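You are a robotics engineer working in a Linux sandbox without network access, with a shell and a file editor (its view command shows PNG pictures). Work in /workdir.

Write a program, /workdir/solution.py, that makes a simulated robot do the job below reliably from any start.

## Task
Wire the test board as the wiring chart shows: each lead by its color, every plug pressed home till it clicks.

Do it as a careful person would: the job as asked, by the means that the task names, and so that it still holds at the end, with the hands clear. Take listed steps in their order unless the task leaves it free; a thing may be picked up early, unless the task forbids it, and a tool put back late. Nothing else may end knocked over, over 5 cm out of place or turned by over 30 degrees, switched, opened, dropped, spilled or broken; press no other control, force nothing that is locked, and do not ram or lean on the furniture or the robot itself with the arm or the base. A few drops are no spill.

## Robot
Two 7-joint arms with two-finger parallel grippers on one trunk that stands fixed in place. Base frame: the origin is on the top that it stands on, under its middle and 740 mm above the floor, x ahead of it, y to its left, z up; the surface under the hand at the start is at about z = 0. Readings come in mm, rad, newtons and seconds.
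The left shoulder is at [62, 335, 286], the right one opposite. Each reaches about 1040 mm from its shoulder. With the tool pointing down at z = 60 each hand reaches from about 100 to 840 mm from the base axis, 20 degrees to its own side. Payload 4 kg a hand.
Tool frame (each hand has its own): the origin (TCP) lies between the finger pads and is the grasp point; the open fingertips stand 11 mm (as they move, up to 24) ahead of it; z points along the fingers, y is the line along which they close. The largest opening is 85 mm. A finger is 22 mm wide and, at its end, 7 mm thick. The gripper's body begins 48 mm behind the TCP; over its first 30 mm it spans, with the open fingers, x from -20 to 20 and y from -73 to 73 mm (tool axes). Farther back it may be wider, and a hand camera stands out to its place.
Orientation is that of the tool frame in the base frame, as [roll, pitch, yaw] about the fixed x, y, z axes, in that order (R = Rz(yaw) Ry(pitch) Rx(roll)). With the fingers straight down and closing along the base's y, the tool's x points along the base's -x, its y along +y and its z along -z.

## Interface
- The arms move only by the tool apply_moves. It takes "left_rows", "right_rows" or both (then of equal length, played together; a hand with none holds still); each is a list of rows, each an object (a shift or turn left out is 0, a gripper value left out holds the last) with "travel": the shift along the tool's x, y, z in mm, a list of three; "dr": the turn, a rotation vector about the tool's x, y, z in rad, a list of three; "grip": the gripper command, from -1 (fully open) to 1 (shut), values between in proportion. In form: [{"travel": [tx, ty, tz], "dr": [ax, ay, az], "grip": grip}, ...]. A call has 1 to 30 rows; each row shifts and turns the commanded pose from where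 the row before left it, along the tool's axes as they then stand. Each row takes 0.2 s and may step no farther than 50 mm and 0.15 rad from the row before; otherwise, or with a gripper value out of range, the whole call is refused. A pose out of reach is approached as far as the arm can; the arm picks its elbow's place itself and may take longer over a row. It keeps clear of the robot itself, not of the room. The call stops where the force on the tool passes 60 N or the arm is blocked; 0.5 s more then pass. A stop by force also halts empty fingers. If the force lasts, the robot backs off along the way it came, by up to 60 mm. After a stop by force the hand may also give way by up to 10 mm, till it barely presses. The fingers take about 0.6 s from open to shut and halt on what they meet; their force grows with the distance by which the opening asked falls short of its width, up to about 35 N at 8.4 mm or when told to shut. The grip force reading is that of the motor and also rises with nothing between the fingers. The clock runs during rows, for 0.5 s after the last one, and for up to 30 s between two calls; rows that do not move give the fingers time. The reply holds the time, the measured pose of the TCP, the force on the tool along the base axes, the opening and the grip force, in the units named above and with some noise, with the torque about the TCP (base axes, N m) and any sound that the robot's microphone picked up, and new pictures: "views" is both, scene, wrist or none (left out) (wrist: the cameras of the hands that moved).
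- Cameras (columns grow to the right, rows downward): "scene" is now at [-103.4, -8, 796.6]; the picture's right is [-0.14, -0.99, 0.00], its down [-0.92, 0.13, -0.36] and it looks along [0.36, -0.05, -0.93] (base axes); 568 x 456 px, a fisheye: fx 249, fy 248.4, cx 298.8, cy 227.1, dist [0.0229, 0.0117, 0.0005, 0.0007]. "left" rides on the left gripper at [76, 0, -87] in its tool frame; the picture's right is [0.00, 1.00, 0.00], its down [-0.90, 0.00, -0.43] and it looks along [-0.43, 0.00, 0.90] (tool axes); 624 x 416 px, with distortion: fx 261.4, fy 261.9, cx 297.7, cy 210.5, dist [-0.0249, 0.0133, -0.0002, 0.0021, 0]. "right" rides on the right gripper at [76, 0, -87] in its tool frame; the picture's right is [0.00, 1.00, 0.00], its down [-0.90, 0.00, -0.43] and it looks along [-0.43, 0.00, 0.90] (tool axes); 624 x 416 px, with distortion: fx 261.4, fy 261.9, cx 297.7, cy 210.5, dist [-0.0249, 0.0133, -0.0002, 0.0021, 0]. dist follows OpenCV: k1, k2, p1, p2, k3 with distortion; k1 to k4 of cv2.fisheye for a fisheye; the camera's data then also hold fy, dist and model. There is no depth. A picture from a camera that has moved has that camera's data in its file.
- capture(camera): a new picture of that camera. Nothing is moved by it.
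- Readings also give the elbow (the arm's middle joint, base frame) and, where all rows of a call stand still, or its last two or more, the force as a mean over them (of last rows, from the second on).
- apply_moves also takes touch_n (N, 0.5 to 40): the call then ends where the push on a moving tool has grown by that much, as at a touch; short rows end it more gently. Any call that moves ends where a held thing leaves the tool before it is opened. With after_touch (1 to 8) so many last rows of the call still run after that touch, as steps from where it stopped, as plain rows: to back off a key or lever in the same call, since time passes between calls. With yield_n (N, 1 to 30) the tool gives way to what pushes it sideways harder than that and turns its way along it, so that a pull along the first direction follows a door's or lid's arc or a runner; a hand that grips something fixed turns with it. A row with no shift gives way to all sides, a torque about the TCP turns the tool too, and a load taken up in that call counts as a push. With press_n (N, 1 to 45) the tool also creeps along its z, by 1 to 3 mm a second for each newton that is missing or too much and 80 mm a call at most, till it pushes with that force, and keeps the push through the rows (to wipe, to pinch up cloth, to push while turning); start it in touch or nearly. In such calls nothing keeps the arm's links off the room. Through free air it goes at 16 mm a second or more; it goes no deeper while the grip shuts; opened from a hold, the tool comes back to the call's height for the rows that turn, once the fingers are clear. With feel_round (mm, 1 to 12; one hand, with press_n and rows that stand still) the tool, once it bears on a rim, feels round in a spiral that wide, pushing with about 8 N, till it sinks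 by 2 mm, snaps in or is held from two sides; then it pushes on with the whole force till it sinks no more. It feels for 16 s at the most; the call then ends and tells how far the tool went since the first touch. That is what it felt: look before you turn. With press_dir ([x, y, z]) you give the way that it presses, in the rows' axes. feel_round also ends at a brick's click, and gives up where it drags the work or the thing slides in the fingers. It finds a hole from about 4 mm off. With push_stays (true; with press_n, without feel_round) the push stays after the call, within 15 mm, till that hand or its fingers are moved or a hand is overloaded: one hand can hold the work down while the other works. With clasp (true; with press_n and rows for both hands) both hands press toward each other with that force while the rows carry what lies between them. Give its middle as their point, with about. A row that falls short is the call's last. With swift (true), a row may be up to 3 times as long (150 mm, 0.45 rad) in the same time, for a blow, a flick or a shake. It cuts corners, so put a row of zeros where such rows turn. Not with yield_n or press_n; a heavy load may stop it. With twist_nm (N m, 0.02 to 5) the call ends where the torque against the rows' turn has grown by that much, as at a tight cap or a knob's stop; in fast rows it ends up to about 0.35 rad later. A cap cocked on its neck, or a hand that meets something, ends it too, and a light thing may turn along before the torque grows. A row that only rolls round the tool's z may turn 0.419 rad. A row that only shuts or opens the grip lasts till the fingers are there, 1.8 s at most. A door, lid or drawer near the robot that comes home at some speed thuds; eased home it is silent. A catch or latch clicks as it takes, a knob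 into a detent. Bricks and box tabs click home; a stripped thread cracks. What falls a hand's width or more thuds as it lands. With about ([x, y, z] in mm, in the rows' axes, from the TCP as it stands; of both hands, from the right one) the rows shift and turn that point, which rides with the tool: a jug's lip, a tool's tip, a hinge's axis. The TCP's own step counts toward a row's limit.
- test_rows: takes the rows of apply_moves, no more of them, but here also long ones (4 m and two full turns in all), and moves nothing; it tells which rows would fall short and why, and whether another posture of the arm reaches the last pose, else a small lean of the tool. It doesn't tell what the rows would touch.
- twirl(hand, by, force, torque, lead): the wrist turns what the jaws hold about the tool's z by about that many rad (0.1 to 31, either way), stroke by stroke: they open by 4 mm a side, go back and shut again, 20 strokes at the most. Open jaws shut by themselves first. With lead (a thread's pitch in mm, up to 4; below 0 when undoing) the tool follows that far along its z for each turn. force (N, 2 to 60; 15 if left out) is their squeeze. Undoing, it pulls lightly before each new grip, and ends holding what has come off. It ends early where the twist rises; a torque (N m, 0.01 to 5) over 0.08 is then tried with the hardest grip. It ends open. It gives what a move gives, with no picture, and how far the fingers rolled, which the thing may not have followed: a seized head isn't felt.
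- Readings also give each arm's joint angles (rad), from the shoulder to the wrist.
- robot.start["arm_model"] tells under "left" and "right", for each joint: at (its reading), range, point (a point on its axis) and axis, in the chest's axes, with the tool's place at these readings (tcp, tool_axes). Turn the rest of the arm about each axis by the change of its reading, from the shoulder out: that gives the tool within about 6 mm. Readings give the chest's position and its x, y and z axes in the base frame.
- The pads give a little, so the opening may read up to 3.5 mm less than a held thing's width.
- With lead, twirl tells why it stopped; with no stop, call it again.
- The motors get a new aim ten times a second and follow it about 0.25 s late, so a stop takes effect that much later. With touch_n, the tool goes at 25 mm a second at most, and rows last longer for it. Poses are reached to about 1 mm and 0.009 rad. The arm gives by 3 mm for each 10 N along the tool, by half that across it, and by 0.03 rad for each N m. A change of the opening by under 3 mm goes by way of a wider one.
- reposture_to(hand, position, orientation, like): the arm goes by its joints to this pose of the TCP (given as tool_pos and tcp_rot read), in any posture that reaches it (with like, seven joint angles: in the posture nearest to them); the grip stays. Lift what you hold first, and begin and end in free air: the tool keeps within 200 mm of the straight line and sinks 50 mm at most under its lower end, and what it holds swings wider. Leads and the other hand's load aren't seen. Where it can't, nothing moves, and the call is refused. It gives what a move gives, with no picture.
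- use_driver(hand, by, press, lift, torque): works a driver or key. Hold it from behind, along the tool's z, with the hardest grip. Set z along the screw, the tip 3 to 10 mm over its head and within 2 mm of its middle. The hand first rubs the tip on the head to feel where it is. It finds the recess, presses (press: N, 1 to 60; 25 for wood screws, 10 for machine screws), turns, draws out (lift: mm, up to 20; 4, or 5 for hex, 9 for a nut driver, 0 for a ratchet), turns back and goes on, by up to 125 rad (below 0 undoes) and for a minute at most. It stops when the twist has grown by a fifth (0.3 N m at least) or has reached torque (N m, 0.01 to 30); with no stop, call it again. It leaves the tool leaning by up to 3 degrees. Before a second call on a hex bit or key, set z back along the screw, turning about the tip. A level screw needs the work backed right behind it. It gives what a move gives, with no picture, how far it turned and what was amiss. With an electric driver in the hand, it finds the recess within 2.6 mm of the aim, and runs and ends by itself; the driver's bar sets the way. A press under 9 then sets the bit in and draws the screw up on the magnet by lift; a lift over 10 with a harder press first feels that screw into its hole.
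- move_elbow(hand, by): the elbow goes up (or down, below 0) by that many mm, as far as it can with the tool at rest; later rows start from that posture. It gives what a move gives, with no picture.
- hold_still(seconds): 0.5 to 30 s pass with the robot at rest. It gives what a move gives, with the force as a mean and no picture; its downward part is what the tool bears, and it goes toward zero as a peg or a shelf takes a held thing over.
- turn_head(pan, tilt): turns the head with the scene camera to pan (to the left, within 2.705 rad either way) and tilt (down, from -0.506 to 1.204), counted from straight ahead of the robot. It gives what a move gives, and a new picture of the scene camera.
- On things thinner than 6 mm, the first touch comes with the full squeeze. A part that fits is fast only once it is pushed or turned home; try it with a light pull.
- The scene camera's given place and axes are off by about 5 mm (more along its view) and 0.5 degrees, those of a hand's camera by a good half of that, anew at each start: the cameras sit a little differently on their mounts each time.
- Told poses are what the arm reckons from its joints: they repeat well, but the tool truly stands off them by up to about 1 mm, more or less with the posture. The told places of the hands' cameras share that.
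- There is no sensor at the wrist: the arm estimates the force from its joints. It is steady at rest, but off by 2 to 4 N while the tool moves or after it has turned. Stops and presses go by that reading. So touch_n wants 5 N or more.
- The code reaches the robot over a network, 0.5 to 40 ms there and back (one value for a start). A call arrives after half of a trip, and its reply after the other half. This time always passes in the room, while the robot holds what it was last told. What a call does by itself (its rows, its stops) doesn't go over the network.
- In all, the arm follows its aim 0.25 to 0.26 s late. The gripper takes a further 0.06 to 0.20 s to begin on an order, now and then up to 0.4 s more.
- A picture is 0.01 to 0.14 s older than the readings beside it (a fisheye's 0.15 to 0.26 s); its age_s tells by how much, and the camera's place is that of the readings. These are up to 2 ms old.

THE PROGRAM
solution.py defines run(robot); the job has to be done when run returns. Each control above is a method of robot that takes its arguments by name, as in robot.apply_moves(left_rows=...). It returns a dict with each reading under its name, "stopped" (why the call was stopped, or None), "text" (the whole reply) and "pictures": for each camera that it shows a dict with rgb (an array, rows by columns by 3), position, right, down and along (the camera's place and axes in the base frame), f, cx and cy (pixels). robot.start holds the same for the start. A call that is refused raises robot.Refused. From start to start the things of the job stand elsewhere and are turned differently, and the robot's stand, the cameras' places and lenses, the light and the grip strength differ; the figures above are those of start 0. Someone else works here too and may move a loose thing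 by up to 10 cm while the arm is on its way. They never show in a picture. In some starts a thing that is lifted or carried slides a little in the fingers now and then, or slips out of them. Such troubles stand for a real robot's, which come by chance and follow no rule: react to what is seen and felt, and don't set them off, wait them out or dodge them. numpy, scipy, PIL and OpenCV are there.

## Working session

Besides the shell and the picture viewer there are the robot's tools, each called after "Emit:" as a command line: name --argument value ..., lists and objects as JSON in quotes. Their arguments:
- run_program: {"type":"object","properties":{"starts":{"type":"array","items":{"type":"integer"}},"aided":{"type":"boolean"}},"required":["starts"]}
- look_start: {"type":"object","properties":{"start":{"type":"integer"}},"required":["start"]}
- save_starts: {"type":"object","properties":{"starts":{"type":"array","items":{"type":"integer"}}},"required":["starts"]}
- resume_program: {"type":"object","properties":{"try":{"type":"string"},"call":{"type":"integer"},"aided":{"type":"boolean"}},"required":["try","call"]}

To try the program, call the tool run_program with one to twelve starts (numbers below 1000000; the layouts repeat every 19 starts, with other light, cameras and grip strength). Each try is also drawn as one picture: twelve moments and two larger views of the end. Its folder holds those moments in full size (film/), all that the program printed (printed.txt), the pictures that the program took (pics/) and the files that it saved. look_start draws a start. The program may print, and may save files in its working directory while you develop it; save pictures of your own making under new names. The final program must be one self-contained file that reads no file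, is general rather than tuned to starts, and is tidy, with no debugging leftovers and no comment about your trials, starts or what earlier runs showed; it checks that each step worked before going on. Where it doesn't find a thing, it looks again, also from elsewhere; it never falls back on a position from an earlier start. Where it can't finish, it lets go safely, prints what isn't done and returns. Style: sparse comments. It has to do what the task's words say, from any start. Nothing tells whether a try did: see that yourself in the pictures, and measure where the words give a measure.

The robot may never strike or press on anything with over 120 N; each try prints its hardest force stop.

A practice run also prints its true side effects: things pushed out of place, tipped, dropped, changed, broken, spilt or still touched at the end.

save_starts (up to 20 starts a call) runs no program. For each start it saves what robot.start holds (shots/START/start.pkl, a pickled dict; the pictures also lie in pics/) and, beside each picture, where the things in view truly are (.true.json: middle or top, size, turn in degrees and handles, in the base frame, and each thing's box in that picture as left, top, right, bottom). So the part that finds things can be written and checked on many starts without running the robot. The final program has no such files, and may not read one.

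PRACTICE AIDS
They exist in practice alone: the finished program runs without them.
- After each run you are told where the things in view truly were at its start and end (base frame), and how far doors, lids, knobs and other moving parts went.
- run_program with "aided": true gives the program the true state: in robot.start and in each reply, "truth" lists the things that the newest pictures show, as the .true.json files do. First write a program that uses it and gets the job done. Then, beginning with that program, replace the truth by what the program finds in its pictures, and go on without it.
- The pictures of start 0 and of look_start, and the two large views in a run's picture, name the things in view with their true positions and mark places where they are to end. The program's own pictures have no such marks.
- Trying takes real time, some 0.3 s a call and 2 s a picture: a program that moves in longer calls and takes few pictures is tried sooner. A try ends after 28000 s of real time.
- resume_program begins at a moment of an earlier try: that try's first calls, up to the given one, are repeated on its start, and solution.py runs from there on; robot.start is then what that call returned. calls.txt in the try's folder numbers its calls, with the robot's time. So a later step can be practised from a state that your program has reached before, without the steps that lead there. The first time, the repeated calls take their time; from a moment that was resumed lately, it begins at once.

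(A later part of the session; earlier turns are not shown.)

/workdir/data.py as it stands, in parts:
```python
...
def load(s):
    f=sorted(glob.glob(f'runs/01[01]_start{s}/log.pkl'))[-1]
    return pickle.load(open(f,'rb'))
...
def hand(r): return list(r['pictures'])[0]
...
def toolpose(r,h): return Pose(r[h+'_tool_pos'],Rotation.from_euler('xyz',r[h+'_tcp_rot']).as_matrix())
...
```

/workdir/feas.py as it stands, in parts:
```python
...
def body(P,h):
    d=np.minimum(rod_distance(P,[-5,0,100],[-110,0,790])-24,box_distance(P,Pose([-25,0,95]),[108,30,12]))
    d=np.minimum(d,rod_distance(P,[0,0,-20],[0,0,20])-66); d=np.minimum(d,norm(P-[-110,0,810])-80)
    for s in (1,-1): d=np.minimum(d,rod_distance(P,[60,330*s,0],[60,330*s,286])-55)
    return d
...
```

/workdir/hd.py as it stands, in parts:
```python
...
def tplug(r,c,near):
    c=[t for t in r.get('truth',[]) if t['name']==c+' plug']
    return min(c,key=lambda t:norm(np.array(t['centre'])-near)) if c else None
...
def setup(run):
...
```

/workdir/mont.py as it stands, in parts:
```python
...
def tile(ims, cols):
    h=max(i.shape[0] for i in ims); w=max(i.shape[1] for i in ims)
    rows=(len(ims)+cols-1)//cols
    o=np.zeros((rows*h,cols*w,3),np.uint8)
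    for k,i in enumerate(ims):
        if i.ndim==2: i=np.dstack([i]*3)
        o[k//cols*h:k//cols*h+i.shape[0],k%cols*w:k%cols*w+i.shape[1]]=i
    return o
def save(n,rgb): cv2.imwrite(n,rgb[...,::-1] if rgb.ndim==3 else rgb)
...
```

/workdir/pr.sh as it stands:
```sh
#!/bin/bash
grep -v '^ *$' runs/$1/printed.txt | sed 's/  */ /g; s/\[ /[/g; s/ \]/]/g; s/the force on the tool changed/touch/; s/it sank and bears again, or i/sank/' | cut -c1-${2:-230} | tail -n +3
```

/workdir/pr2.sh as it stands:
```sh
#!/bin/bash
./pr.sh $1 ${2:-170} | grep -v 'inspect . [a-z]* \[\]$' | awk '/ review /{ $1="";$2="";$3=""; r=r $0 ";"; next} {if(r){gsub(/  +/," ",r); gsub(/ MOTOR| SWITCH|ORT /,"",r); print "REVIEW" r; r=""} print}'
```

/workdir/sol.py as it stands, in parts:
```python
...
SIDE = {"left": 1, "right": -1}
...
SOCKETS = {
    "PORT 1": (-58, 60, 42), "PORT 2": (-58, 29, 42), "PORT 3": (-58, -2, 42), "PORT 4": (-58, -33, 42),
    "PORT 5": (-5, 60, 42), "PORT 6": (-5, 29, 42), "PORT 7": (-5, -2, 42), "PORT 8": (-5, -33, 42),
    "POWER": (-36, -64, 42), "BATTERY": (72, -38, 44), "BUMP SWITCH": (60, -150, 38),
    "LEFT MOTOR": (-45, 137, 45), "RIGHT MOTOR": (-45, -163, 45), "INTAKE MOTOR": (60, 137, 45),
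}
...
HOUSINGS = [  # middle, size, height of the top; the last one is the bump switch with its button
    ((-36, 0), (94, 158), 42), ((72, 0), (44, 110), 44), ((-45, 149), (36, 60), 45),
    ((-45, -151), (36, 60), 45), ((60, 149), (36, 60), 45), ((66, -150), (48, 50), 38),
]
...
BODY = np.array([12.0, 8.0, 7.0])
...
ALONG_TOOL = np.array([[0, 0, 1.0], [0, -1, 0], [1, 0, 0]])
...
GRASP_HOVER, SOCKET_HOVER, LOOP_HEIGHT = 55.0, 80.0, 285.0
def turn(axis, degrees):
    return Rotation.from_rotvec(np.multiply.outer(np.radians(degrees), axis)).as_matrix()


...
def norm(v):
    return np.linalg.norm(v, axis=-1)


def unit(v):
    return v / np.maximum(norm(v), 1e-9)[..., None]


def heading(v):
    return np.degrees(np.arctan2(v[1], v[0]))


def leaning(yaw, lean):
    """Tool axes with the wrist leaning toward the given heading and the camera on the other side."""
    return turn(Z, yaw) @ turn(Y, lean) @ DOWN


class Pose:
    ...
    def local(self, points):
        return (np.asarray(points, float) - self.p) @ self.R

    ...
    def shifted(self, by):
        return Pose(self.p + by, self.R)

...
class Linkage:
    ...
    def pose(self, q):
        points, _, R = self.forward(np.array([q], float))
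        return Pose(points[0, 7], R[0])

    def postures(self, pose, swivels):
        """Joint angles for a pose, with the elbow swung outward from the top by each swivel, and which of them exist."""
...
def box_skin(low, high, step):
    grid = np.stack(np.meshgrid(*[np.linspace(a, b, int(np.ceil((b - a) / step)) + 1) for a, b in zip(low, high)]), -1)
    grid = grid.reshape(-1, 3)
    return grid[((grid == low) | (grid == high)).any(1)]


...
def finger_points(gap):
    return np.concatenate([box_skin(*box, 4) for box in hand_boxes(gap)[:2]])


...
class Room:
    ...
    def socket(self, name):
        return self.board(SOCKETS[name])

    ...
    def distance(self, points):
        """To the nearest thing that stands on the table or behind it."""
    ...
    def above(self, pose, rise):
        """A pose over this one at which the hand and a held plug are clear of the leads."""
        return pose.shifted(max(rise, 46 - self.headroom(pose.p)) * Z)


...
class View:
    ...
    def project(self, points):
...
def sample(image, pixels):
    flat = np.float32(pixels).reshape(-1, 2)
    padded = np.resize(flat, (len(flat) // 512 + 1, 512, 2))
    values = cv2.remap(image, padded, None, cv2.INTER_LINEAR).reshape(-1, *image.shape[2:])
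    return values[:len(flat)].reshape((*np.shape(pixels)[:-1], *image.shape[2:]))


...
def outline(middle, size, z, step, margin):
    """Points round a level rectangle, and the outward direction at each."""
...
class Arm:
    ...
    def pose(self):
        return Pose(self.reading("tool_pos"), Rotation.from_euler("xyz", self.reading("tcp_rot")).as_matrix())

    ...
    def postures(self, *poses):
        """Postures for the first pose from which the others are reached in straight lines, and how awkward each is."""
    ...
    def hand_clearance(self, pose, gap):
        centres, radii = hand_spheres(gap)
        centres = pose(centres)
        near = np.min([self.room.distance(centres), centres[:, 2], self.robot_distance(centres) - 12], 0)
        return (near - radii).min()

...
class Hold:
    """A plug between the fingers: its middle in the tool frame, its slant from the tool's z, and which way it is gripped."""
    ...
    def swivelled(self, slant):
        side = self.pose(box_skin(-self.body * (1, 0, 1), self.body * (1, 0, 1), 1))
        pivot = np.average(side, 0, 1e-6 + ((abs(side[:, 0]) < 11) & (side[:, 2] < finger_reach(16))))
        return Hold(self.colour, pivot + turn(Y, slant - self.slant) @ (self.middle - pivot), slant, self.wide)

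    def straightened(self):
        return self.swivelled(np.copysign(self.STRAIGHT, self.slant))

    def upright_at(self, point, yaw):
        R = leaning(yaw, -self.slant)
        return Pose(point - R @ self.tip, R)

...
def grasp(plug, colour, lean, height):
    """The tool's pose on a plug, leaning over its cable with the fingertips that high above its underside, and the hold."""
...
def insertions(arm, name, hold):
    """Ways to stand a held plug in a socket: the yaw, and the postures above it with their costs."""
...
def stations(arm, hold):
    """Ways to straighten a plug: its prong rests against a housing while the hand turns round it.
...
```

```bash
cd /workdir && cat lg.py hd.py; ./pr2.sh 013_start9 | sed -n '12,24p'; ./pr2.sh 013_start9 | grep -A45 "#562\] plans"; ./pr2.sh 013_start14 | grep -A14 "#216\] plans"; python3 lg.py a 0.6 4 013_start9:94-101 013_start14:219-280
```

```text
import pickle,sys,cv2,numpy as np
from mont import tile,save
def L(run): return pickle.load(open(f'runs/{run}/log.pkl','rb'))
def show(out,items,cols=3,scale=1.0):
    ims=[]
    for r in items:
        for h,p in r['pictures'].items():
            im=cv2.resize(np.ascontiguousarray(p['rgb']).astype(np.uint8),None,fx=scale,fy=scale,interpolation=cv2.INTER_CUBIC)
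            cv2.putText(im,f"{r['n']} {r['tag']} {h}",(5,20),0,.6,(255,0,255),2); ims.append(im)
    save('v/'+out+'.png',tile(ims,cols))
if __name__=='__main__':
    out,scale,cols=sys.argv[1],float(sys.argv[2]),int(sys.argv[3]); items=[]
    for a in sys.argv[4:]:
        run,sel=a.split(':'); st,log=L(run)
        for s in sel.split(','):
            if '-' in s: lo,hi=map(int,s.split('-')); items+=[r for r in log if lo<=r['n']<=hi]
            else: items+=[r for r in log if r['tag']==s or str(r['n'])==s]
    show(out,items,cols,scale); print([(r['n'],r['tag']) for r in items])
from lg import *
from data import mkview,toolpose,hand
from sol import *
np.set_printoptions(precision=1,suppress=True,linewidth=200)
def calof(log): return [r for r in log if 'cal' in r][0]['cal']
def tplug(r,c,near):
    c=[t for t in r.get('truth',[]) if t['name']==c+' plug']
    return min(c,key=lambda t:norm(np.array(t['centre'])-near)) if c else None
def helds(runs):
    for run in runs:
        st,log=L(run); cal=calof(log)
        for r in log:
            if r['tag']=='held':
                h=hand(r); T=toolpose(r,h); t=tplug(r,r['hold'][0],T.p)
                if t is None or norm(T.local(t['centre']))>45: continue
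                lean=np.degrees(np.arctan2(T.R[2,0],-T.R[2,2]))
                yield run,r,mkview(r,cal[h][2]),T,T.local(t['centre']),t['tilt'],lean
import os
def setup(run):
    st,log=L(run); e=[r for r in log if 'cal' in r][0]; cal=e['cal']
    if run.startswith('012'):
        f=f'v/cal_{run}.pkl'
        if not os.path.exists(f):
            for h in SIDE:
                rs=[r for r in log if hand(r)==h][4:8]
                b,m,_=calibrate([mkview(r) for r in rs],[toolpose(r,h) for r in rs],rs[0][h+'_finger_gap'],Pose(*cal[h][:2]).shifted((0,0,-cal[h][0][2]))); cal[h]=(b.p,b.R,m)
            pickle.dump(cal,open(f,'wb'))
        e['cal']=cal=pickle.load(open(f,'rb'))
    class Rb: start=st
    job=Job(Rb); room=job.room
    for a in job.arms: a.board=Pose(*cal[a.hand][:2]); a.mount=cal[a.hand][2]
    room.board=job.left.board.toward(job.right.board,.5); room.chart=Pose(*e['chart']); room.wall=room.chart.p[0]+CHART_FOOT; room.tall,room.low=e['tall'],e['low']
    job.wiring=dict(red=('BATTERY','POWER'),yellow=('LEFT MOTOR','PORT 2'),green=('RIGHT MOTOR','PORT 3'),blue=('INTAKE MOTOR','PORT 5'),white=('BUMP SWITCH','PORT 8'))
    def V(r): return mkview(r,cal[hand(r)][2])
    return job,log,V
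[208 #91] SEATED ('POWER', 'red')
[219 #96] inspect r red ['0.94 [163.1 -277. 8.4] h59 [0. -0.2 1.]']
[219 #96] plans BATTERY ['r 2.3 b0.0 (46, 1.3) 32']
[233 #103] hover -0.00 [162.8 -277.7 8.7] h59 [0. -0.3 1.] ([178.0, -276.0, 13.0], 101.0, 104)
The red lead: the plug is no longer where it was.
REVIEW BATTERY 0.00 4.0; POWER 0.96 -0.5; LEFT 0.00 4.0; P2 0.00 4.0; RIGHT 0.04 7.8; P3 0.00 4.0; INTAKE 0.00 4.0; P5 0.00 4.0; BUMP 0.03 4.0; P8 0.08 3.6;
[268 #120] inspect r red ['0.97 [170.6 -276.2 9.2] h72 [-0.1 -0.2 1.]']
[268 #120] plans BATTERY ['r 3.3 b0.0 (46, 1.3) 32']
[276 #124] hover 0.29 [170.8 -276.8 10.3] h69 [-0.2 -0.2 1.] ([179.0, -273.0, 13.0], 103.0, 104)
The red lead: the plug is no longer where it was.
REVIEW BATTERY 0.00 4.0; POWER 0.95 -0.5; LEFT 0.00 4.0; P2 0.00 4.0; RIGHT 0.03 3.3; P3 0.00 4.0; INTAKE 0.00 4.0; P5 0.00 4.0; BUMP 0.02 4.0; P8 0.08 3.7;
[310 #140] inspect r red ['0.88 [171.2 -274.2 7.7] h74 [-0. -0.1 1.]', '0.29 [146.9 -111. 7.3] h38 [-0. -0. 1.]']
[310 #140] plans BATTERY ['r 3.7 b0.0 (38, 1.3) 32']
[1078 #562] plans PORT 3 ['l 4.3 b0.0 (46, 1.3) 32']
[1100 #571] hover 0.99 [399.3 -353.5 5.7] h160 [0. 0.1 1.] ([400.0, -354.0, 8.0], 156.0, 90)
[1107 #576] held gap 14.1 [-7. -0. 22.5] 44.0 tilt 90 true [-4.1 0.2 21.7] 90 48.0
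[1113 #578] station [78. -61.3 69.7] -90 w0.0
 [-0.1 -2.6 0.3] 7.4[1123 #585] held gap 14.1 [-8.4 -0. 20.9] 2.0 tilt 27 true [-6.3 -1. 20.8] 25 90.0
[1129 #588] held gap 14.1 [-8.1 -0. 21.2] 4.5 tilt 2 true [-6.1 -0.1 21.4] 2 90.0
[1131 #590] held gap 14.1 [-14. -0. 16.4] -15.5 tilt 20 true [-6.3 -0.9 21.1] 4 90.0
[1134 #592] push [0.5 0.1 14.7] [-0.3 -0.5 0.9] None touch
[1151 #593] push [0.1 -3.7 14.] [-1.1 5.2 7.8] None 
[1153 #594] push [-4.4 -3.6 11.2] [-0.5 1.3 17.3] None 
[1156 #595] push [-6.4 -4.2 11.2] [0.7 -1.8 19.] None 
[1160 #596] push [-5.8 -3.9 6.5] [0.7 -1.9 18.4] None 
[1166 #597] push [-8.5 -4.5 7.] [-0.5 -4.7 20.3] None 
[1169 #598] push [-8. -4.7 -0.6] [0.5 -5.5 13.8] None 
[1172 #600] held gap 14.1 [-13.1 -0. 17.2] -15.5 tilt 0 true [-7.5 -0.3 13.1] 60 92.0
[1174 #602] held gap 14.1 [-13.4 -0. 16.9] -15.5 tilt 0 true [-7.9 -0.9 12.2] 60 90.0
[1176 #604] held gap 14.1 [-12.1 -0. 16.1] -18.0 tilt 2 true [-7.9 -0.9 12.2] 60 90.0
[1179 #606] push [-1.8 0. -1.3] [-0.3 -4.1 3.4] None 
[1180 #607] push [-3. -0. -4.6] [-1.9 -0.9 19.9] None 
[1197 #608] push [-3.5 2.1 -4.7] [-5.9 -1.1 6.9] None 
[1199 #609] push [-2.2 2.1 -4.7] [-7.1 3.7 22.3] None 
[1202 #610] push [-5. 2.1 -4.4] [-7.3 2. 19.1] None 
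[1207 #611] push [-1.5 2. -4.8] [-7.6 3.8 20.1] None 
[1212 #612] push [-6.5 2.1 -3.9] [-6.4 -2.1 19.9] None 
[1215 #613] push [-4.1 2.1 -4.5] [-7.2 1.5 18.8] None 
[1218 #615] held gap 14.1 [-15.1 -0. 13.4] -23.0 tilt 5 true [-10. -0.7 12.6] 81 88.0
[1223 #617] station [62. 213.8 61.1] -90 w0.0
 [-2. -0.8 -1.4] 7.5[1232 #624] held gap 14.1 [-13.2 -0. 16.] -19.5 tilt 44 true [-13.8 -0.7 14.7] 67 90.0
[1239 #627] held gap 14.1 [-17.7 -0. 12.] -42.0 tilt 22 true [-14.2 -1.3 15.1] 111 -91.0
The green lead: the plug didn't click into PORT 3.
Traceback (most recent call last):
 File "solution.py", line 1622, in advance
 self.seat(*taken)
 ~~~~~~~~~^^^^^^^^
 File "solution.py", line 1574, in seat
 raise Trouble(f"the plug didn't click into {name}")
<run_path>.Trouble: the plug didn't click into PORT 3
During handling of the above exception, another exception occurred:
Traceback (most recent call last):
 File "solution.py", line 1728, in run
 try: _run(robot)
 ~~~~^^^^^^^
 File "solution.py", line 1665, in run
 job.wire()
 ~~~~~~~~^^
 File "solution.py", line 1653, in wire
[462 #216] plans BUMP SWITCH ['r 2.7 b0.0 (46, 1.3) 32', 'r 2.6 b0.0 (46, 1.3) 32']
[469 #220] hover 0.90 [248.1 -452.9 6.4] h-38 [0. -0. 1.] ([248.0, -451.0, 7.0], -39.0, 90)
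[476 #225] held gap 16.1 [-6.1 -0. 21.3] 39.0 tilt 85 true [-3.8 -0. 22.6] 90 -127.0
[480 #227] station [-19.5 -165. 71.6] 0 w0.6
 [5.1 -1.8 -0.1] 11.6[490 #234] held gap 16.1 [-8.1 -0. 22.] 17.0 tilt 42 true [-7.2 -0.5 21.9] 42 -90.0
[495 #237] held gap 16.1 [-8.7 -0. 21.5] 17.0 tilt 0 true [-7.7 -0.1 22.1] 1 -90.0
[499 #239] held gap 16.1 [-8.4 -0. 21.7] 17.0 tilt 0 true [-7.6 -0.2 22.1] 0 -90.0
[502 #241] push [-0.5 -1. 3.4] [1. -0.1 -2.2] None touch
[503 #242] push [-0.8 -0.8 -0.8] [-3.1 -1.4 21.1] snap 
[505 #243] push [-0.8 -0.8 -0.8] [-2.7 -1.9 21.2] None 
[512 #248] SEATED ('BUMP SWITCH', 'white')
[570 #280] inspect r white ['0.62 [510.2 -306.5 11.1] h90 [-0.2 0.3 0.9]']
[570 #280] plans PORT 8 []
The white lead: no hand can get at its plug.
REVIEW BATTERY 0.90 1.6; POWER 0.88 1.4; LEFT 0.00 4.0; P2 0.00 4.0; RIGHT 0.00 4.0; P3 0.00 4.0; INTAKE 0.93 0.5; P5 0.27 0.4; BUMP 0.70 1.0; P8 0.09 2.8;
[(94, 'inspect'), (96, 'inspect'), (220, 'hover'), (225, 'held'), (234, 'held'), (237, 'held'), (239, 'held'), (249, 'seated'), (251, 'inspect'), (253, 'inspect'), (255, 'inspect'), (258, 'inspect'), (263, ''), (265, ''), (269, ''), (271, ''), (273, ''), (275, ''), (277, 'inspect'), (280, 'inspect')]
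```

View /workdir/v/a.png

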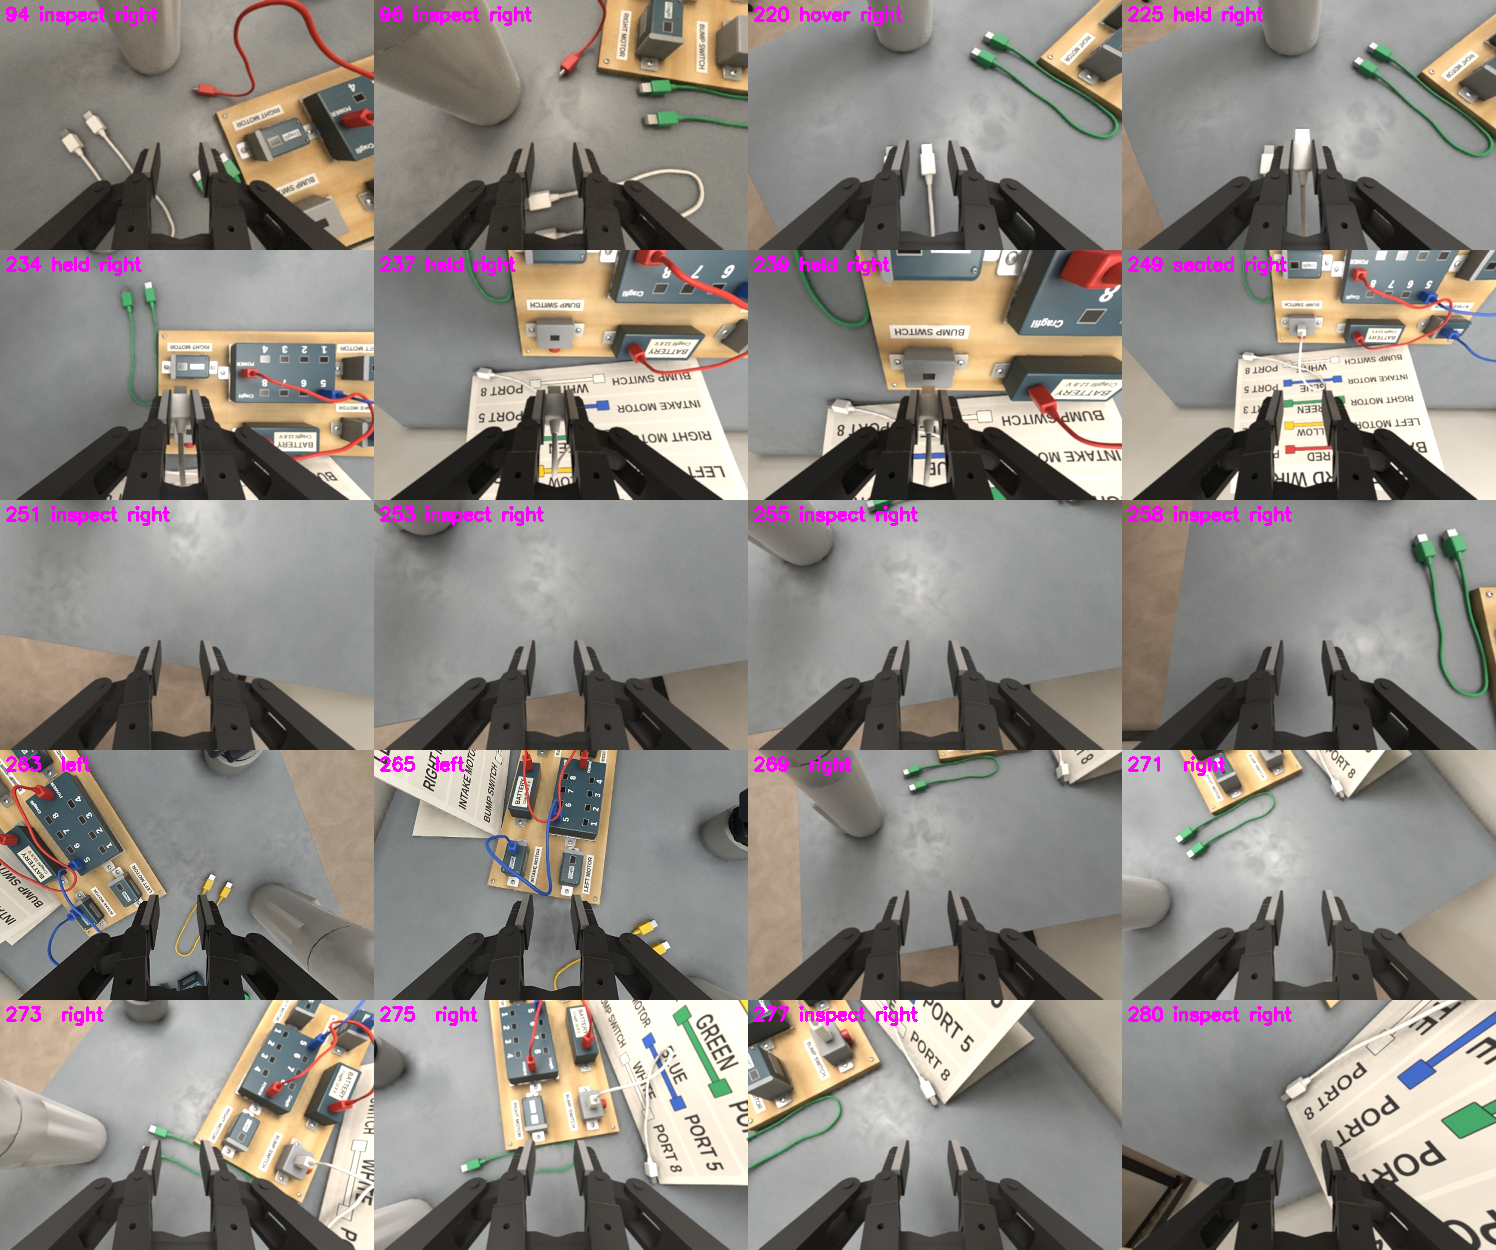

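```bash
cd /workdir && cat >> hd.py <<'E'
def at(job,log,n):
    r=[r for r in log if r['n']<=n][-1]; job.link.readings.update(r)
    s=[x for x in log if x['n']<=n and 'seated' in x]; job.room.seated=dict(s[-1]['seated'])
    for a in job.arms: a.aim=a.pose
    return r
E
cat > t1.py <<'E'
from hd import *
for run,n,name in (('013_start0',66,'POWER'),('013_start4',66,'POWER'),('013_start8',102,'BATTERY')):
    job,log,V=setup(run); r=at(job,log,n); arm=job.right; arm.hold=Hold(*r['hold']); arm.tether=arm.pose.p*(1,1,0)+(0,40,0)
    print(run,len(insertions(arm,name,arm.hold.straightened())),len(list(stations(arm,arm.hold))), arm.hold.straightened().middle)
    hold=arm.hold; way=1
    stages = [hold.swivelled(slant) for slant in np.linspace(hold.slant, way * Hold.STRAIGHT, 5)]
    res=[]
    for middle, size, top in HOUSINGS[:-1]:
        for point, outward in zip(*outline(middle, np.array(size, float), top - 12, 25, 16)):
            point, back, arc = arm.board(point), 7 * arm.board.R @ outward, []
            for stage in stages:
                R = leaning(heading(way * back), way * max(32 - abs(stage.slant), -24))
                arc.append(Pose(point - R @ (stage.tip + way * stage.prong[2] * stage.pose.R[:, 2]), R))
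            ends = [pose.shifted(by) for pose in (arc[0], arc[-1]) for by in (0, back)]
            res.append([arm.room.distance(b+back).min() for b in (arc[0](hold.pose(box_skin(-BODY, BODY, 8))), arc[0](finger_points(16)), arc[-1](finger_points(16)))]+[min(arm.hand_clearance(pose, 16) for pose in ends)])
    print(np.array(res)[::5])
job,log,V=setup('013_start9'); r=at(job,log,455); arm=job.right; arm.tether=job.room.socket('RIGHT MOTOR'); print(job.room.seated)
hold=grasp(Pose((0, 0, 0)), 'green', 46, 1)[1].straightened()
for yaw in (0,90,180,270):
    home = hold.upright_at(arm.board(SOCKETS['PORT 3']) - 2 * hold.prong[0] * Z, yaw)
    print(yaw,arm.hand_clearance(home, 22), arm.room.distance(home(finger_points(22))).min(), len(arm.postures(arm.room.above(home, SOCKET_HOVER), home)[0]))
E
python3 t1.py
```

```text
013_start0 12 0 [-10.3  -0.   22. ]
[[ 7.5  1.7 10.3 23.9]
 [ 7.   1.5 10.1 24. ]
 [ 6.9  1.5 10.1 23.6]
 [ 8.5  2.3 10.7 25.3]
 [ 8.7  2.5 10.7 23.7]
 [ 7.1  1.5 10.2 22.7]
 [ 8.7  2.5 10.7 25.3]
 [ 8.3  2.1 10.6 25.3]
 [ 7.   1.5 10.1 25.3]
 [ 8.8  2.6 10.8 25.3]
 [ 7.   1.5 10.1 25.3]
 [ 8.8  2.6 10.8 25.3]
 [ 7.5  1.7 10.3 25.3]
 [ 8.3  2.2 10.6 25.3]]
013_start4 12 0 [-9.  -0.  21.3]
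[[ 8.3  3.   9.6 21.9]
 [ 8.3  3.   9.6 21.9]
 [ 8.8  3.5  9.8 21.2]
 [ 7.6  2.3  9.3 24.2]
 [ 7.1  1.8  9.1 22.8]
 [ 8.3  3.   9.6 15.1]
 [ 7.6  2.3  9.3 24.2]
 [ 7.2  1.9  9.1 24.2]
 [ 8.8  3.5  9.8 24.2]
 [ 7.1  1.8  9.1 24.2]
 [ 8.8  3.5  9.8 24.2]
 [ 7.1  1.8  9.1 24.2]
 [ 8.7  3.4  9.8 24.2]
 [ 7.2  1.9  9.1 24.2]]
013_start8 12 0 [-10.3  -0.   21.1]
[[ 9.1  2.1 10.  18.3]
 [ 9.   2.   9.9 19.4]
 [ 7.4  0.9  9.4 19.4]
 [ 6.8  0.8  9.1 17.3]
 [ 8.5  0.8  7.2 -3.5]
 [ 9.   2.   9.9 19.4]
 [ 6.9  0.8  9.2 19.4]
 [ 8.4  1.5  9.7 19.4]
 [ 7.4  0.9  9.4 19.4]
 [ 8.5  1.6  9.7 19.4]
 [ 7.4  0.9  9.4 14.9]
 [ 8.5  1.6  9.7 19.4]
 [ 7.5  0.9  9.4 19.4]
 [ 8.4  1.5  9.7 19.4]]
{'POWER': 'red', 'PORT 5': 'blue', 'INTAKE MOTOR': 'blue', 'BUMP SWITCH': 'white', 'PORT 8': 'white', 'LEFT MOTOR': 'yellow', 'PORT 2': 'yellow', 'RIGHT MOTOR': 'green'}
0 3.619789744983767 4.475205565923675 14
90 9.421540358725123 6.082990498530918 14
180 3.5890136020869967 4.470455801906212 17
270 7.655905325387105 5.513042390729892 16
```

```bash
cd /workdir && cat t_h.py; cat > t2.py <<'E'
from hd import *
import sys
ims=[]
for a in sys.argv[1:]:
    run,ns=a.split(':'); job,log,V=setup(run)
    for r in log:
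        if str(r['n']) in ns.split(','):
            v=V(r); h=hand(r); T=toolpose(r,h); H=Hold(*r['hold']); k=5
            c=v.project(T(np.array([-4,0,25.]))).astype(int); x0,y0=c[0]-24,c[1]-38
            im=cv2.resize(np.ascontiguousarray(r['pictures'][h]['rgb'][y0:y0+100,x0:x0+48]).astype(np.uint8),None,fx=k,fy=k,interpolation=cv2.INTER_CUBIC)
            cv2.putText(im,f"{r['n']} {H.slant:.0f}",(5,20),0,.6,(255,0,255),2); ims.append(im)
save('v/a.png',tile(ims,6))
E
python3 t2.py 013_start3:341,343,530,532,542,157 013_start9:588,590,600,615 013_start8:78,80
```

```text
from hd import *
import time
res=[]
for run in sys.argv[1:]:
    job,log,V=setup(run); prev=None
    for r in log:
        if r['tag']!='held': continue
        h=hand(r); T=toolpose(r,h); t=tplug(r,r['hold'][0],T.p)
        if t is None: continue
        m=T.local(t['centre']); lean=np.degrees(np.arctan2(T.R[2,0],-T.R[2,2]))
        H=Hold(*r['hold'][:3],r['hold'][-1])
        if abs(lean+8)<1: H=prev
        t0=time.process_time(); prev=F=H.measured(V(r),T); t0=time.process_time()-t0
        ts=min(t['tilt']-lean,-t['tilt']-lean,key=lambda s:abs(s-F.slant)); tip=Hold(H.colour,m,ts,H.wide).tip
        e=[F.slant-ts,*(F.tip-tip)[[0,2]]]; res.append([H.slant>30,*e])
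        if abs(e[0])>6 or norm(np.array(e[1:]))>4: print(run[-2:],r['n'],H.colour,f'{H.slant:.0f} {ts:.0f}',np.array(e))
res=np.array(res)
for k in (1,0): print(res[res[:,0]==k].mean(0),res[res[:,0]==k].std(0),t0)
```

View /workdir/v/a.png

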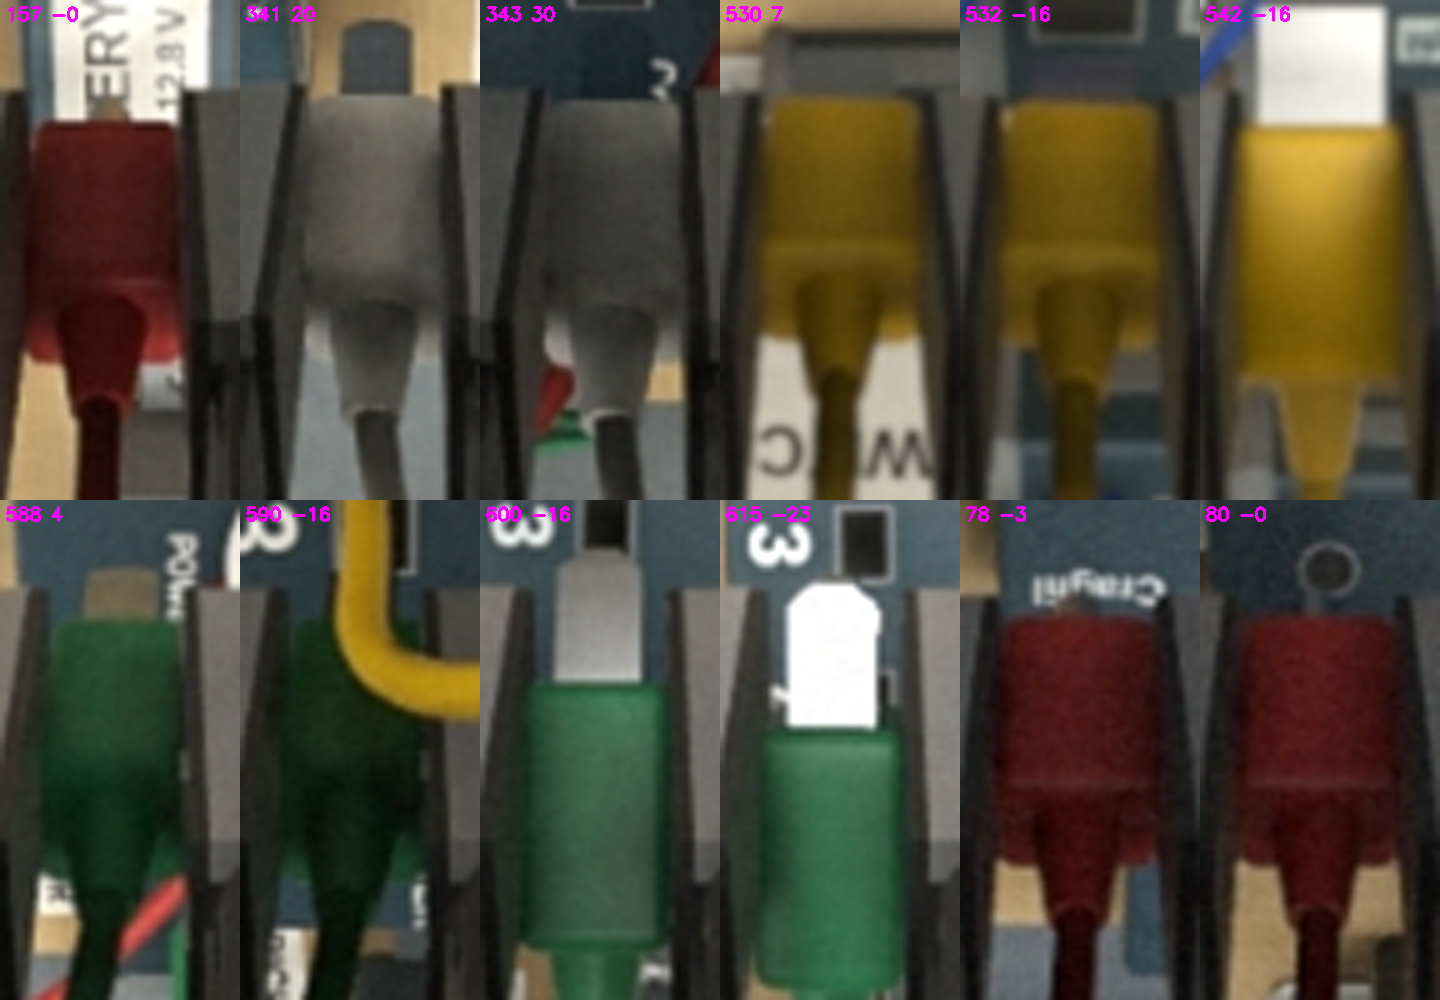

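```bash
cd /workdir && cat > hdata.py <<'E'
from hd import *
import glob
def collect(runs):
    out=[]
    for run in runs:
        job,log,V=setup(run); last=None
        for r in log:
            if r['tag']!='held': last=None if r['tag'] else last; continue
            h=hand(r); T=toolpose(r,h); t=tplug(r,r['hold'][0],T.p)
            if t is None or norm(T.local(t['centre']))>40: continue
            m=T.local(t['centre']); lean=np.degrees(np.arctan2(T.R[2,0],-T.R[2,2])); H=Hold(*r['hold'])
            kind=0 if last is None else 1 if abs(lean-25)<1 else 2 if T.p[2]>125 else 3
            ts=t['tilt']-lean
            if kind>1 and t['tilt']<30: ts=min(ts,-t['tilt']-lean,key=lambda s:abs(s-last))
            last=ts
            out.append(dict(run=run,n=r['n'],view=V(r),T=T,H=H,m=m*(1,0,1),slant=ts,kind=kind,lean=lean,hand=h))
    return out
if __name__=='__main__':
    D=collect(sorted(os.path.basename(os.path.dirname(f)) for p in sys.argv[1:] for f in glob.glob(f'runs/{p}_*/log.pkl')))
    for d in D: d['view'].rgb=d['view'].rgb.astype(np.float16); d['view'].open=None
    pickle.dump(D,open('v/holds.pkl','wb')); print(len(D))
    for k in range(4):
        a=np.array([[*d['m'][[0,2]],d['slant'],d['slant']+d['lean']] for d in D if d['kind']==k and d['run']>'013' and (k==0 or abs(d['slant'])<30)]); print(k,len(a),a.mean(0),a.std(0))
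E
python3 hdata.py 012 013
cat > t3.py <<'E'
from hd import *
D=pickle.load(open('v/holds.pkl','rb'))
offs=np.arange(-5,5.1,.5)
def prof(d,x,z,ys):
    v=d['view']; T=d['T']; H=Hold(d['H'].colour,d['m'],d['slant'],d['H'].wide)
    P=H.pose((x,0,z)); sight=unit((P-T.local(v.pose.p))*(1,0,1)); out=np.cross(Y,sight)
    pts=(P+np.outer(offs+d.get('o',0),out))[:,None]+np.outer(ys,Y)
    s=norm(sample(d['s'],v.project(T(pts))).mean(1)); return s/(s+.25)
for d in D:
    d['s']=cv2.Sobel(np.log(d['view'].rgb.astype(np.float32)+15),cv2.CV_32F,0,1,ksize=1)
    b=d['H'].body-1.3; p=prof(d,b[0],b[2],(-5,-2,2,5)); p=p*np.exp(-(offs-.5)**2/32); w=np.maximum(p-.8*p.max(),0); d['o']=(w*offs).sum()/w.sum()-1.3
np.set_printoptions(precision=2)
for run in sorted({d['run'] for d in D}):
    print(run,[(h,np.round(np.median(o),1),np.round(np.std(o),1)) for h in SIDE if (o:=[d['o'] for d in D if d['run']==run and d['hand']==h])])
print(' '*22,' '.join('%4.1f'%o for o in offs))
for name,sel in (('red up',lambda d:d['H'].colour=='red' and d['slant']<25),('red sl',lambda d:d['H'].colour=='red' and d['slant']>30),('wide up',lambda d:d['H'].colour!='red' and d['H'].wide and d['slant']<25),('wide sl',lambda d:d['H'].colour!='red' and d['H'].wide and d['slant']>30),('nar up',lambda d:d['H'].colour!='red' and not d['H'].wide and d['slant']<25),('nar sl',lambda d:d['H'].colour!='red' and not d['H'].wide and d['slant']>30)):
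    S=[d for d in D if sel(d)]; H=S[0]['H']; l,hf,t=H.body-1.3; bev=2.5 if H.colour=='red' else 1.5
    for nm,a in (('tip',(12+2*H.prong[0]-bev,H.prong[2]-bev,(H.prong[1]-2)*np.array([-.7,0,.7]))),('front',(l,t,(-5,-2,2,5))),('ring',(-23,2.3,(0,))),('backlow',(-l,-t,(1-hf,hf-1))),('backtop',(-l,t,(1-hf,hf-1)))):
        print('%-8s %3d %-9s'%(name,len(S),nm),' '.join('%4.0f'%(100*x) for x in np.mean([prof(d,*a) for d in S],0)))
E
python3 t3.py
```

```text
Traceback (most recent call last):
  File "/workdir/hdata.py", line 19, in <module>
    D=collect(sorted(os.path.basename(os.path.dirname(f)) for p in sys.argv[1:] for f in glob.glob(f'runs/{p}_*/log.pkl')))
  File "/workdir/hdata.py", line 11, in collect
    m=T.local(t['centre']); lean=np.degrees(np.arctan2(T.R[2,0],-T.R[2,2])); H=Hold(*r['hold'])
                                                                               ~~~~^^^^^^^^^^^^
TypeError: Hold.__init__() takes from 4 to 5 positional arguments but 6 were given
Traceback (most recent call last):
  File "/workdir/t3.py", line 2, in <module>
    D=pickle.load(open('v/holds.pkl','rb'))
                  ~~~~^^^^^^^^^^^^^^^^^^^^
FileNotFoundError: [Errno 2] No such file or directory: 'v/holds.pkl'
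```

```bash
cd /workdir && sed -i "s/H=Hold(\*r\['hold'\])/H=Hold(*r['hold'][:3],r['hold'][-1])/" hdata.py && python3 hdata.py 013 && python3 t3.py
```

```text
189
0 45 [-3.9 22.9 44.6 84.4] [ 1.7  1.2  8.7 18.2]
1 41 [-6.9 22.1  7.8 32.8] [0.8 1.5 6.2 6.2]
2 46 [-7.  22.3  7.5  1.3] [1.1 1.8 5.3 5.3]
3 44 [-7.1 22.2  7.5  0.6] [1.  1.6 5.4 5.7]
013_start0 [('right', np.float64(-0.6), np.float64(0.0))]
013_start10 [('left', np.float64(-1.3), np.float64(1.0)), ('right', np.float64(-1.9), np.float64(1.0))]
013_start14 [('left', np.float64(-1.7), np.float64(0.6)), ('right', np.float64(-1.1), np.float64(1.3))]
013_start3 [('left', np.float64(-1.9), np.float64(0.6)), ('right', np.float64(-0.9), np.float64(1.3))]
013_start4 [('right', np.float64(-1.6), np.float64(0.0))]
013_start6 [('right', np.float64(-1.4), np.float64(0.7))]
013_start8 [('right', np.float64(-0.8), np.float64(0.9))]
013_start9 [('left', np.float64(-1.6), np.float64(0.5)), ('right', np.float64(-1.5), np.float64(1.4))]
                       -5.0 -4.5 -4.0 -3.5 -3.0 -2.5 -2.0 -1.5 -1.0 -0.5  0.0  0.5  1.0  1.5  2.0  2.5  3.0  3.5  4.0  4.5  5.0
red up    30 tip         14   15   14   14   14   18   24   32   41   52   60   59   53   45   42   48   55   55   46   36   31
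red up    30 front        9   11   13   15   14   13   14   16   19   23   39   60   71   73   65   47   35   29   27   29   29
red up    30 ring        17   21   21   21   22   21   20   21   23   33   37   47   53   46   32   22   17   16   15   13   14
red up    30 backlow     21   25   24   26   24   22   24   34   55   71   74   68   51   38   35   31   24   26   25   22   22
red up    30 backtop     42   31   28   24   20   21   23   24   32   39   39   34   40   37   27   15   10   12    9   10   11
red sl    13 tip         69   61   44   28   21   20   18   17   16   18   20   24   29   36   41   38   25   29   20    8    7
red sl    13 front       14   15   15   14   14   15   16   18   19   23   31   49   67   67   55   37   21   15   11    9   10
red sl    13 ring        15   15   16   15   12   14   12   14   13   15   17   28   42   38   23   15   12   13   12   11   14
red sl    13 backlow     13   13   13   14   17   23   37   54   63   65   67   56   47   42   30   22   16   13   11   12   12
red sl    13 backtop     12   12   13   13   18   31   46   61   73   69   62   43   35   21   14   14   13   12   12   11   11
wide up   73 tip         39   49   52   52   46   37   28   22   20   20   20   26   36   47   51   47   34   27   27   28   29
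wide up   73 front       12   12   13   13   12   12   15   17   19   24   37   53   61   60   50   34   23   20   21   22   23
wide up   73 ring        18   17   18   17   18   17   19   27   31   35   47   51   45   35   20   14   11   12   12   14   13
wide up   73 backlow     23   23   23   22   24   25   31   44   56   58   52   44   40   39   38   37   32   28   27   25   26
wide up   73 backtop     37   34   30   26   26   27   27   29   38   40   34   30   31   27   18   12    9    8    8    8    9
wide sl   27 tip          6    5    5    5    5    5    5    7    7   14   27   50   64   61   40   47   42   25   13    8    7
wide sl   27 front       15   15   17   18   19   19   19   15   13   21   26   48   64   62   46   20    8    7    6    6    6
wide sl   27 ring        17   13   12   10   11   11   10   14   14   11   14   33   46   39   22   15   11   11   10    8    8
wide sl   27 backlow     18   22   25   26   27   28   32   39   43   42   41   35   32   32   27   17   11    9    9    9    9
wide sl   27 backtop     12   16   20   21   16   23   39   55   63   58   52   49   40   20    9    8    8    8    8    8    8
nar up    30 tip         41   42   44   46   43   35   26   22   20   15   13   15   25   42   57   61   56   42   28   22   18
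nar up    30 front       13   16   20   22   21   20   23   26   25   23   35   56   68   67   56   37   25   17   17   21   26
nar up    30 ring        28   29   22   23   25   24   25   26   27   31   45   58   59   52   29   18   13   14   14   15   14
nar up    30 backlow     27   27   23   23   24   28   31   44   58   63   59   52   46   44   45   43   36   31   29   28   28
nar up    30 backtop     31   27   25   27   24   22   25   31   39   50   48   41   34   25   18   15   11   10    9   11   12
nar sl    16 tip          9    9    8    8    8    9   10   10   12   13   15   22   33   41   48   57   54   45   24    9    9
nar sl    16 front       13   12   12   13   15   17   17   16   14   26   36   44   68   66   46   23   16   12   10   10    9
nar sl    16 ring        24   23   21   16   15   17   18   21   20   16   24   38   50   43   21   12    7   11   12   13    8
nar sl    16 backlow     17   18   22   24   23   26   30   34   39   38   44   32   37   36   32   21   13   12   12   11   11
nar sl    16 backtop     12   16   19   22   25   29   38   53   61   52   41   44   35   19   11   10    8    7    8   10   10
```

```bash
cd /workdir && cat > t4.py <<'E'
from hd import *
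from scipy.optimize import minimize
D=pickle.load(open('v/holds.pkl','rb'))
gx,gz,gs=np.mgrid[-18:6:0.4,14:30.1:2,-20:91:2.5].reshape(3,-1)
def feats(d):
    v,tool,H=d['view'],d['T'],d['H']; lg=np.log(v.rgb.astype(np.float32)+15)
    slopes=[cv2.Sobel(lg,cv2.CV_32F,k,1-k,ksize=1) for k in (0,1)]
    middles=np.c_[gx,0*gx,gz]; turns=turn(Y,gs)@ALONG_TOOL
    out=np.cross(Y,unit(((-7,0,22)-tool.local(v.pose.p))*(1,0,1)))
    def edge(x,z,beyond,ys,k=0):
        points=(middles+turns@(x,0,z)+beyond*out)[:,None]+np.outer(ys,Y)
        s=norm(sample(slopes[k],v.project(tool(points))).mean(1)); return s/(s+.25)
    (l,hf,t),bev=H.body-1.3,2.5 if H.colour=='red' else 2
    end=(BODY[0]+2*H.prong[0]-bev-1.5*(H.colour=='red'),H.prong[2]-bev); ys=(H.prong[1]-2)*np.array([-.7,0,.7]); b=bev+(.9 if H.colour!='red' else -.5)
    return np.array([edge(*end,b,ys), np.max([edge(*end,b-i,ys) for i in (1.5,2.2,3)],0),
      np.max([edge(x,H.body[2],0,(-3,0,3)) for x in np.arange(-7,9.1,1.6)],0),
      edge(l,t,1.3,(-5,-2,2,5)), edge(-23,2.3,.7,(0,)), np.where(gs<50,edge(-l,-t,-.7,(1-hf,hf-1)),edge(-l,t,-.9,(1-hf,hf-1))), edge(-l,t,-.8,(1-hf,hf-1)),
      edge(-23,0,0.5,(-2.3,2.3)), edge(l,t,1.3,(1.5-hf,hf-1.5)),
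      np.max([edge(x,r,0,(0,)) for x,r in ((-16,3.5),(-18,3.2),(-20,2.9))],0),
      ],np.float16)
F=[feats(d) for d in D]
pickle.dump(F,open('v/hf.pkl','wb'))
E
time python3 t4.py
cat > t5.py <<'E'
from hd import *
from scipy.optimize import minimize
from scipy.special import logsumexp
D=pickle.load(open('v/holds.pkl','rb')); F=pickle.load(open('v/hf.pkl','rb'))
gx,gz,gs=np.mgrid[-18:6:0.4,14:30.1:2,-20:91:2.5].reshape(3,-1)
o=np.array([.8,.6])
T=[]
for d in D:
    dx,dz=gx-d['m'][0],gz-d['m'][2]; ac=dx*o[0]+dz*o[1]+1.4; de=-dx*o[1]+dz*o[0]
    T.append(np.float32(-.5*((ac/1)**2+(de/1.5)**2+((gs-d['slant'])/2.5)**2)))
F=[f.astype(np.float32) for f in F]
def loss(w):
    L=0;G=0; w=np.float32(w)
    for f,t in zip(F,T):
        s=w@f; a=logsumexp(s); b=logsumexp(s+t); L+=a-b; G=G+f@(np.exp(s-a)-np.exp(s+t-b))
    return float(L/len(F)),np.float64(G/len(F))
r=minimize(loss,np.array([1,-.7,-1,1.5,.4,.7,.4,0,0,0])*5,jac=True,method='L-BFGS-B',options=dict(maxiter=25)); print(r.fun,r.x)
for d,f in zip(D,F):
    s=r.x@f-.5*((gz-22.3)/2.5)**2; k=s.argmax(); e=np.array([gx[k]-d['m'][0]+1.7,gz[k]-d['m'][2],gs[k]-d['slant']]); d['e']=e
    if abs(e[2])>9 or abs(e[0])>3.5: print(d['run'],d['n'],d['kind'],d['H'].colour,round(d['slant']),d['m'],e)
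for k in range(4): a=np.array([d['e'] for d in D if d['kind']==k]); print(k,np.median(a,0),1.48*np.median(abs(a-np.median(a,0)),0))
E
time python3 t5.py
```

```text
2.8794443607330322 [  3.8   1.3  -3.2   6.7  13.4  14.6   4.   -0.1   4.8 -12. ]
013_start0 66 0 red 44 [-7.1  0.  22.9] [ 2.4 -0.9 13.5]
013_start10 67 0 red 44 [-5.5 -0.  21.7] [  3.6  -1.7 -49.1]
013_start10 114 2 red 10 [-7.2  0.  20. ] [-3.9  4.   2.3]
013_start10 116 3 red 10 [-7.  -0.  20.1] [-3.7  3.9  2.3]
013_start10 157 3 blue 0 [-8.5 -0.  23.6] [ 8.2 -3.6 10.1]
013_start10 239 0 white 44 [-5.9 -0.  21.5] [ 10.    0.5 -18.9]
013_start10 250 2 white 11 [-7.3 -0.  18.6] [-0.6  3.4 56.4]
013_start10 365 3 yellow -1 [-8.4  0.  23.8] [ 1.7 -1.8 48.4]
013_start10 517 3 green 6 [-6.9 -0.  25.4] [ 7.4 -5.4 11.2]
013_start14 111 1 red 17 [-7.4  0.  19.9] [ 1.5  0.1 50.4]
013_start14 114 2 red 17 [-7.6  0.  19.7] [-1.1  4.3 10. ]
013_start14 225 0 white 44 [-3.8 -0.  22.6] [-3.7  1.4  8.6]
013_start14 239 3 white 17 [-7.6 -0.  22.1] [ 6.5 -2.1 42.9]
013_start14 419 2 yellow 9 [-6.6  0.  21.1] [ 3.9  0.9 65.8]
013_start14 421 3 yellow 9 [-6.6  0.  21.2] [ 3.9  0.8 66.1]
013_start3 145 0 red 43 [-4.   0.  23.1] [  0.5   0.9 -40.5]
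013_start3 154 1 red 8 [-6.8  0.  22.4] [-2.3  3.6  9.7]
013_start3 272 1 white 12 [-6.8 -0.  21. ] [-3.9  1.   0.3]
013_start3 275 2 white 12 [-8.5  0.  20.3] [ 9.4 -2.3 20.5]
013_start3 341 2 white 17 [-6.5 -0.  23.8] [ 4.6  0.2 52.6]
013_start3 383 2 yellow 3 [-7.1 -0.  22.3] [-4.8  3.7  2.2]
013_start3 542 2 yellow 63 [-2.4 -0.  17.6] [-4.7  4.4 -8.5]
013_start3 546 3 yellow 63 [-2.5  0.  17.4] [-4.2  4.6 -7.9]
013_start3 572 2 yellow 68 [-2.2 -0.  16.2] [-5.7  5.8 -8. ]
013_start9 282 2 white 9 [-7.3  0.  21.3] [ 3.8  0.7 18.2]
013_start9 358 1 yellow 4 [-7.5 -0.  20.7] [-3.6  3.3  1.1]
013_start9 439 2 green 9 [-6.4  0.  23.4] [ 4.9 -1.4 76.1]
013_start9 590 3 green 0 [-6.3 -0.  21.1] [ -9.2  -1.1 -12.7]
013_start9 600 2 green 45 [-7.5 -0.  13.1] [ -6.8   6.9 -52. ]
013_start9 602 2 green 44 [-7.9 -0.  12.2] [ -4.8   7.8 -49.4]
013_start9 604 3 green 44 [-7.9 -0.  12.2] [ 13.6   9.8 -64.4]
013_start9 615 2 green 63 [-10.   -0.   12.6] [ 16.1   9.4 -73. ]
013_start9 624 2 green 92 [-13.8  -0.   14.7] [ 10.7  11.3 -99.4]
013_start9 627 2 green 91 [-14.2  -0.   15.1] [  11.5    8.9 -101.5]
0 [-0.6 -0.1  4.5] [1.5 1.3 2.8]
1 [-1.4  0.9  0.5] [1.3 1.6 0.9]
2 [-0.3  0.9  0.4] [1.9 2.9 2.8]
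3 [-0.5  0.4  1. ] [1.5 2.4 2.4]
real	0m53.163s
user	0m45.663s
sys	0m7.568s

real	0m3.636s
user	0m4.462s
sys	0m0.370s
```

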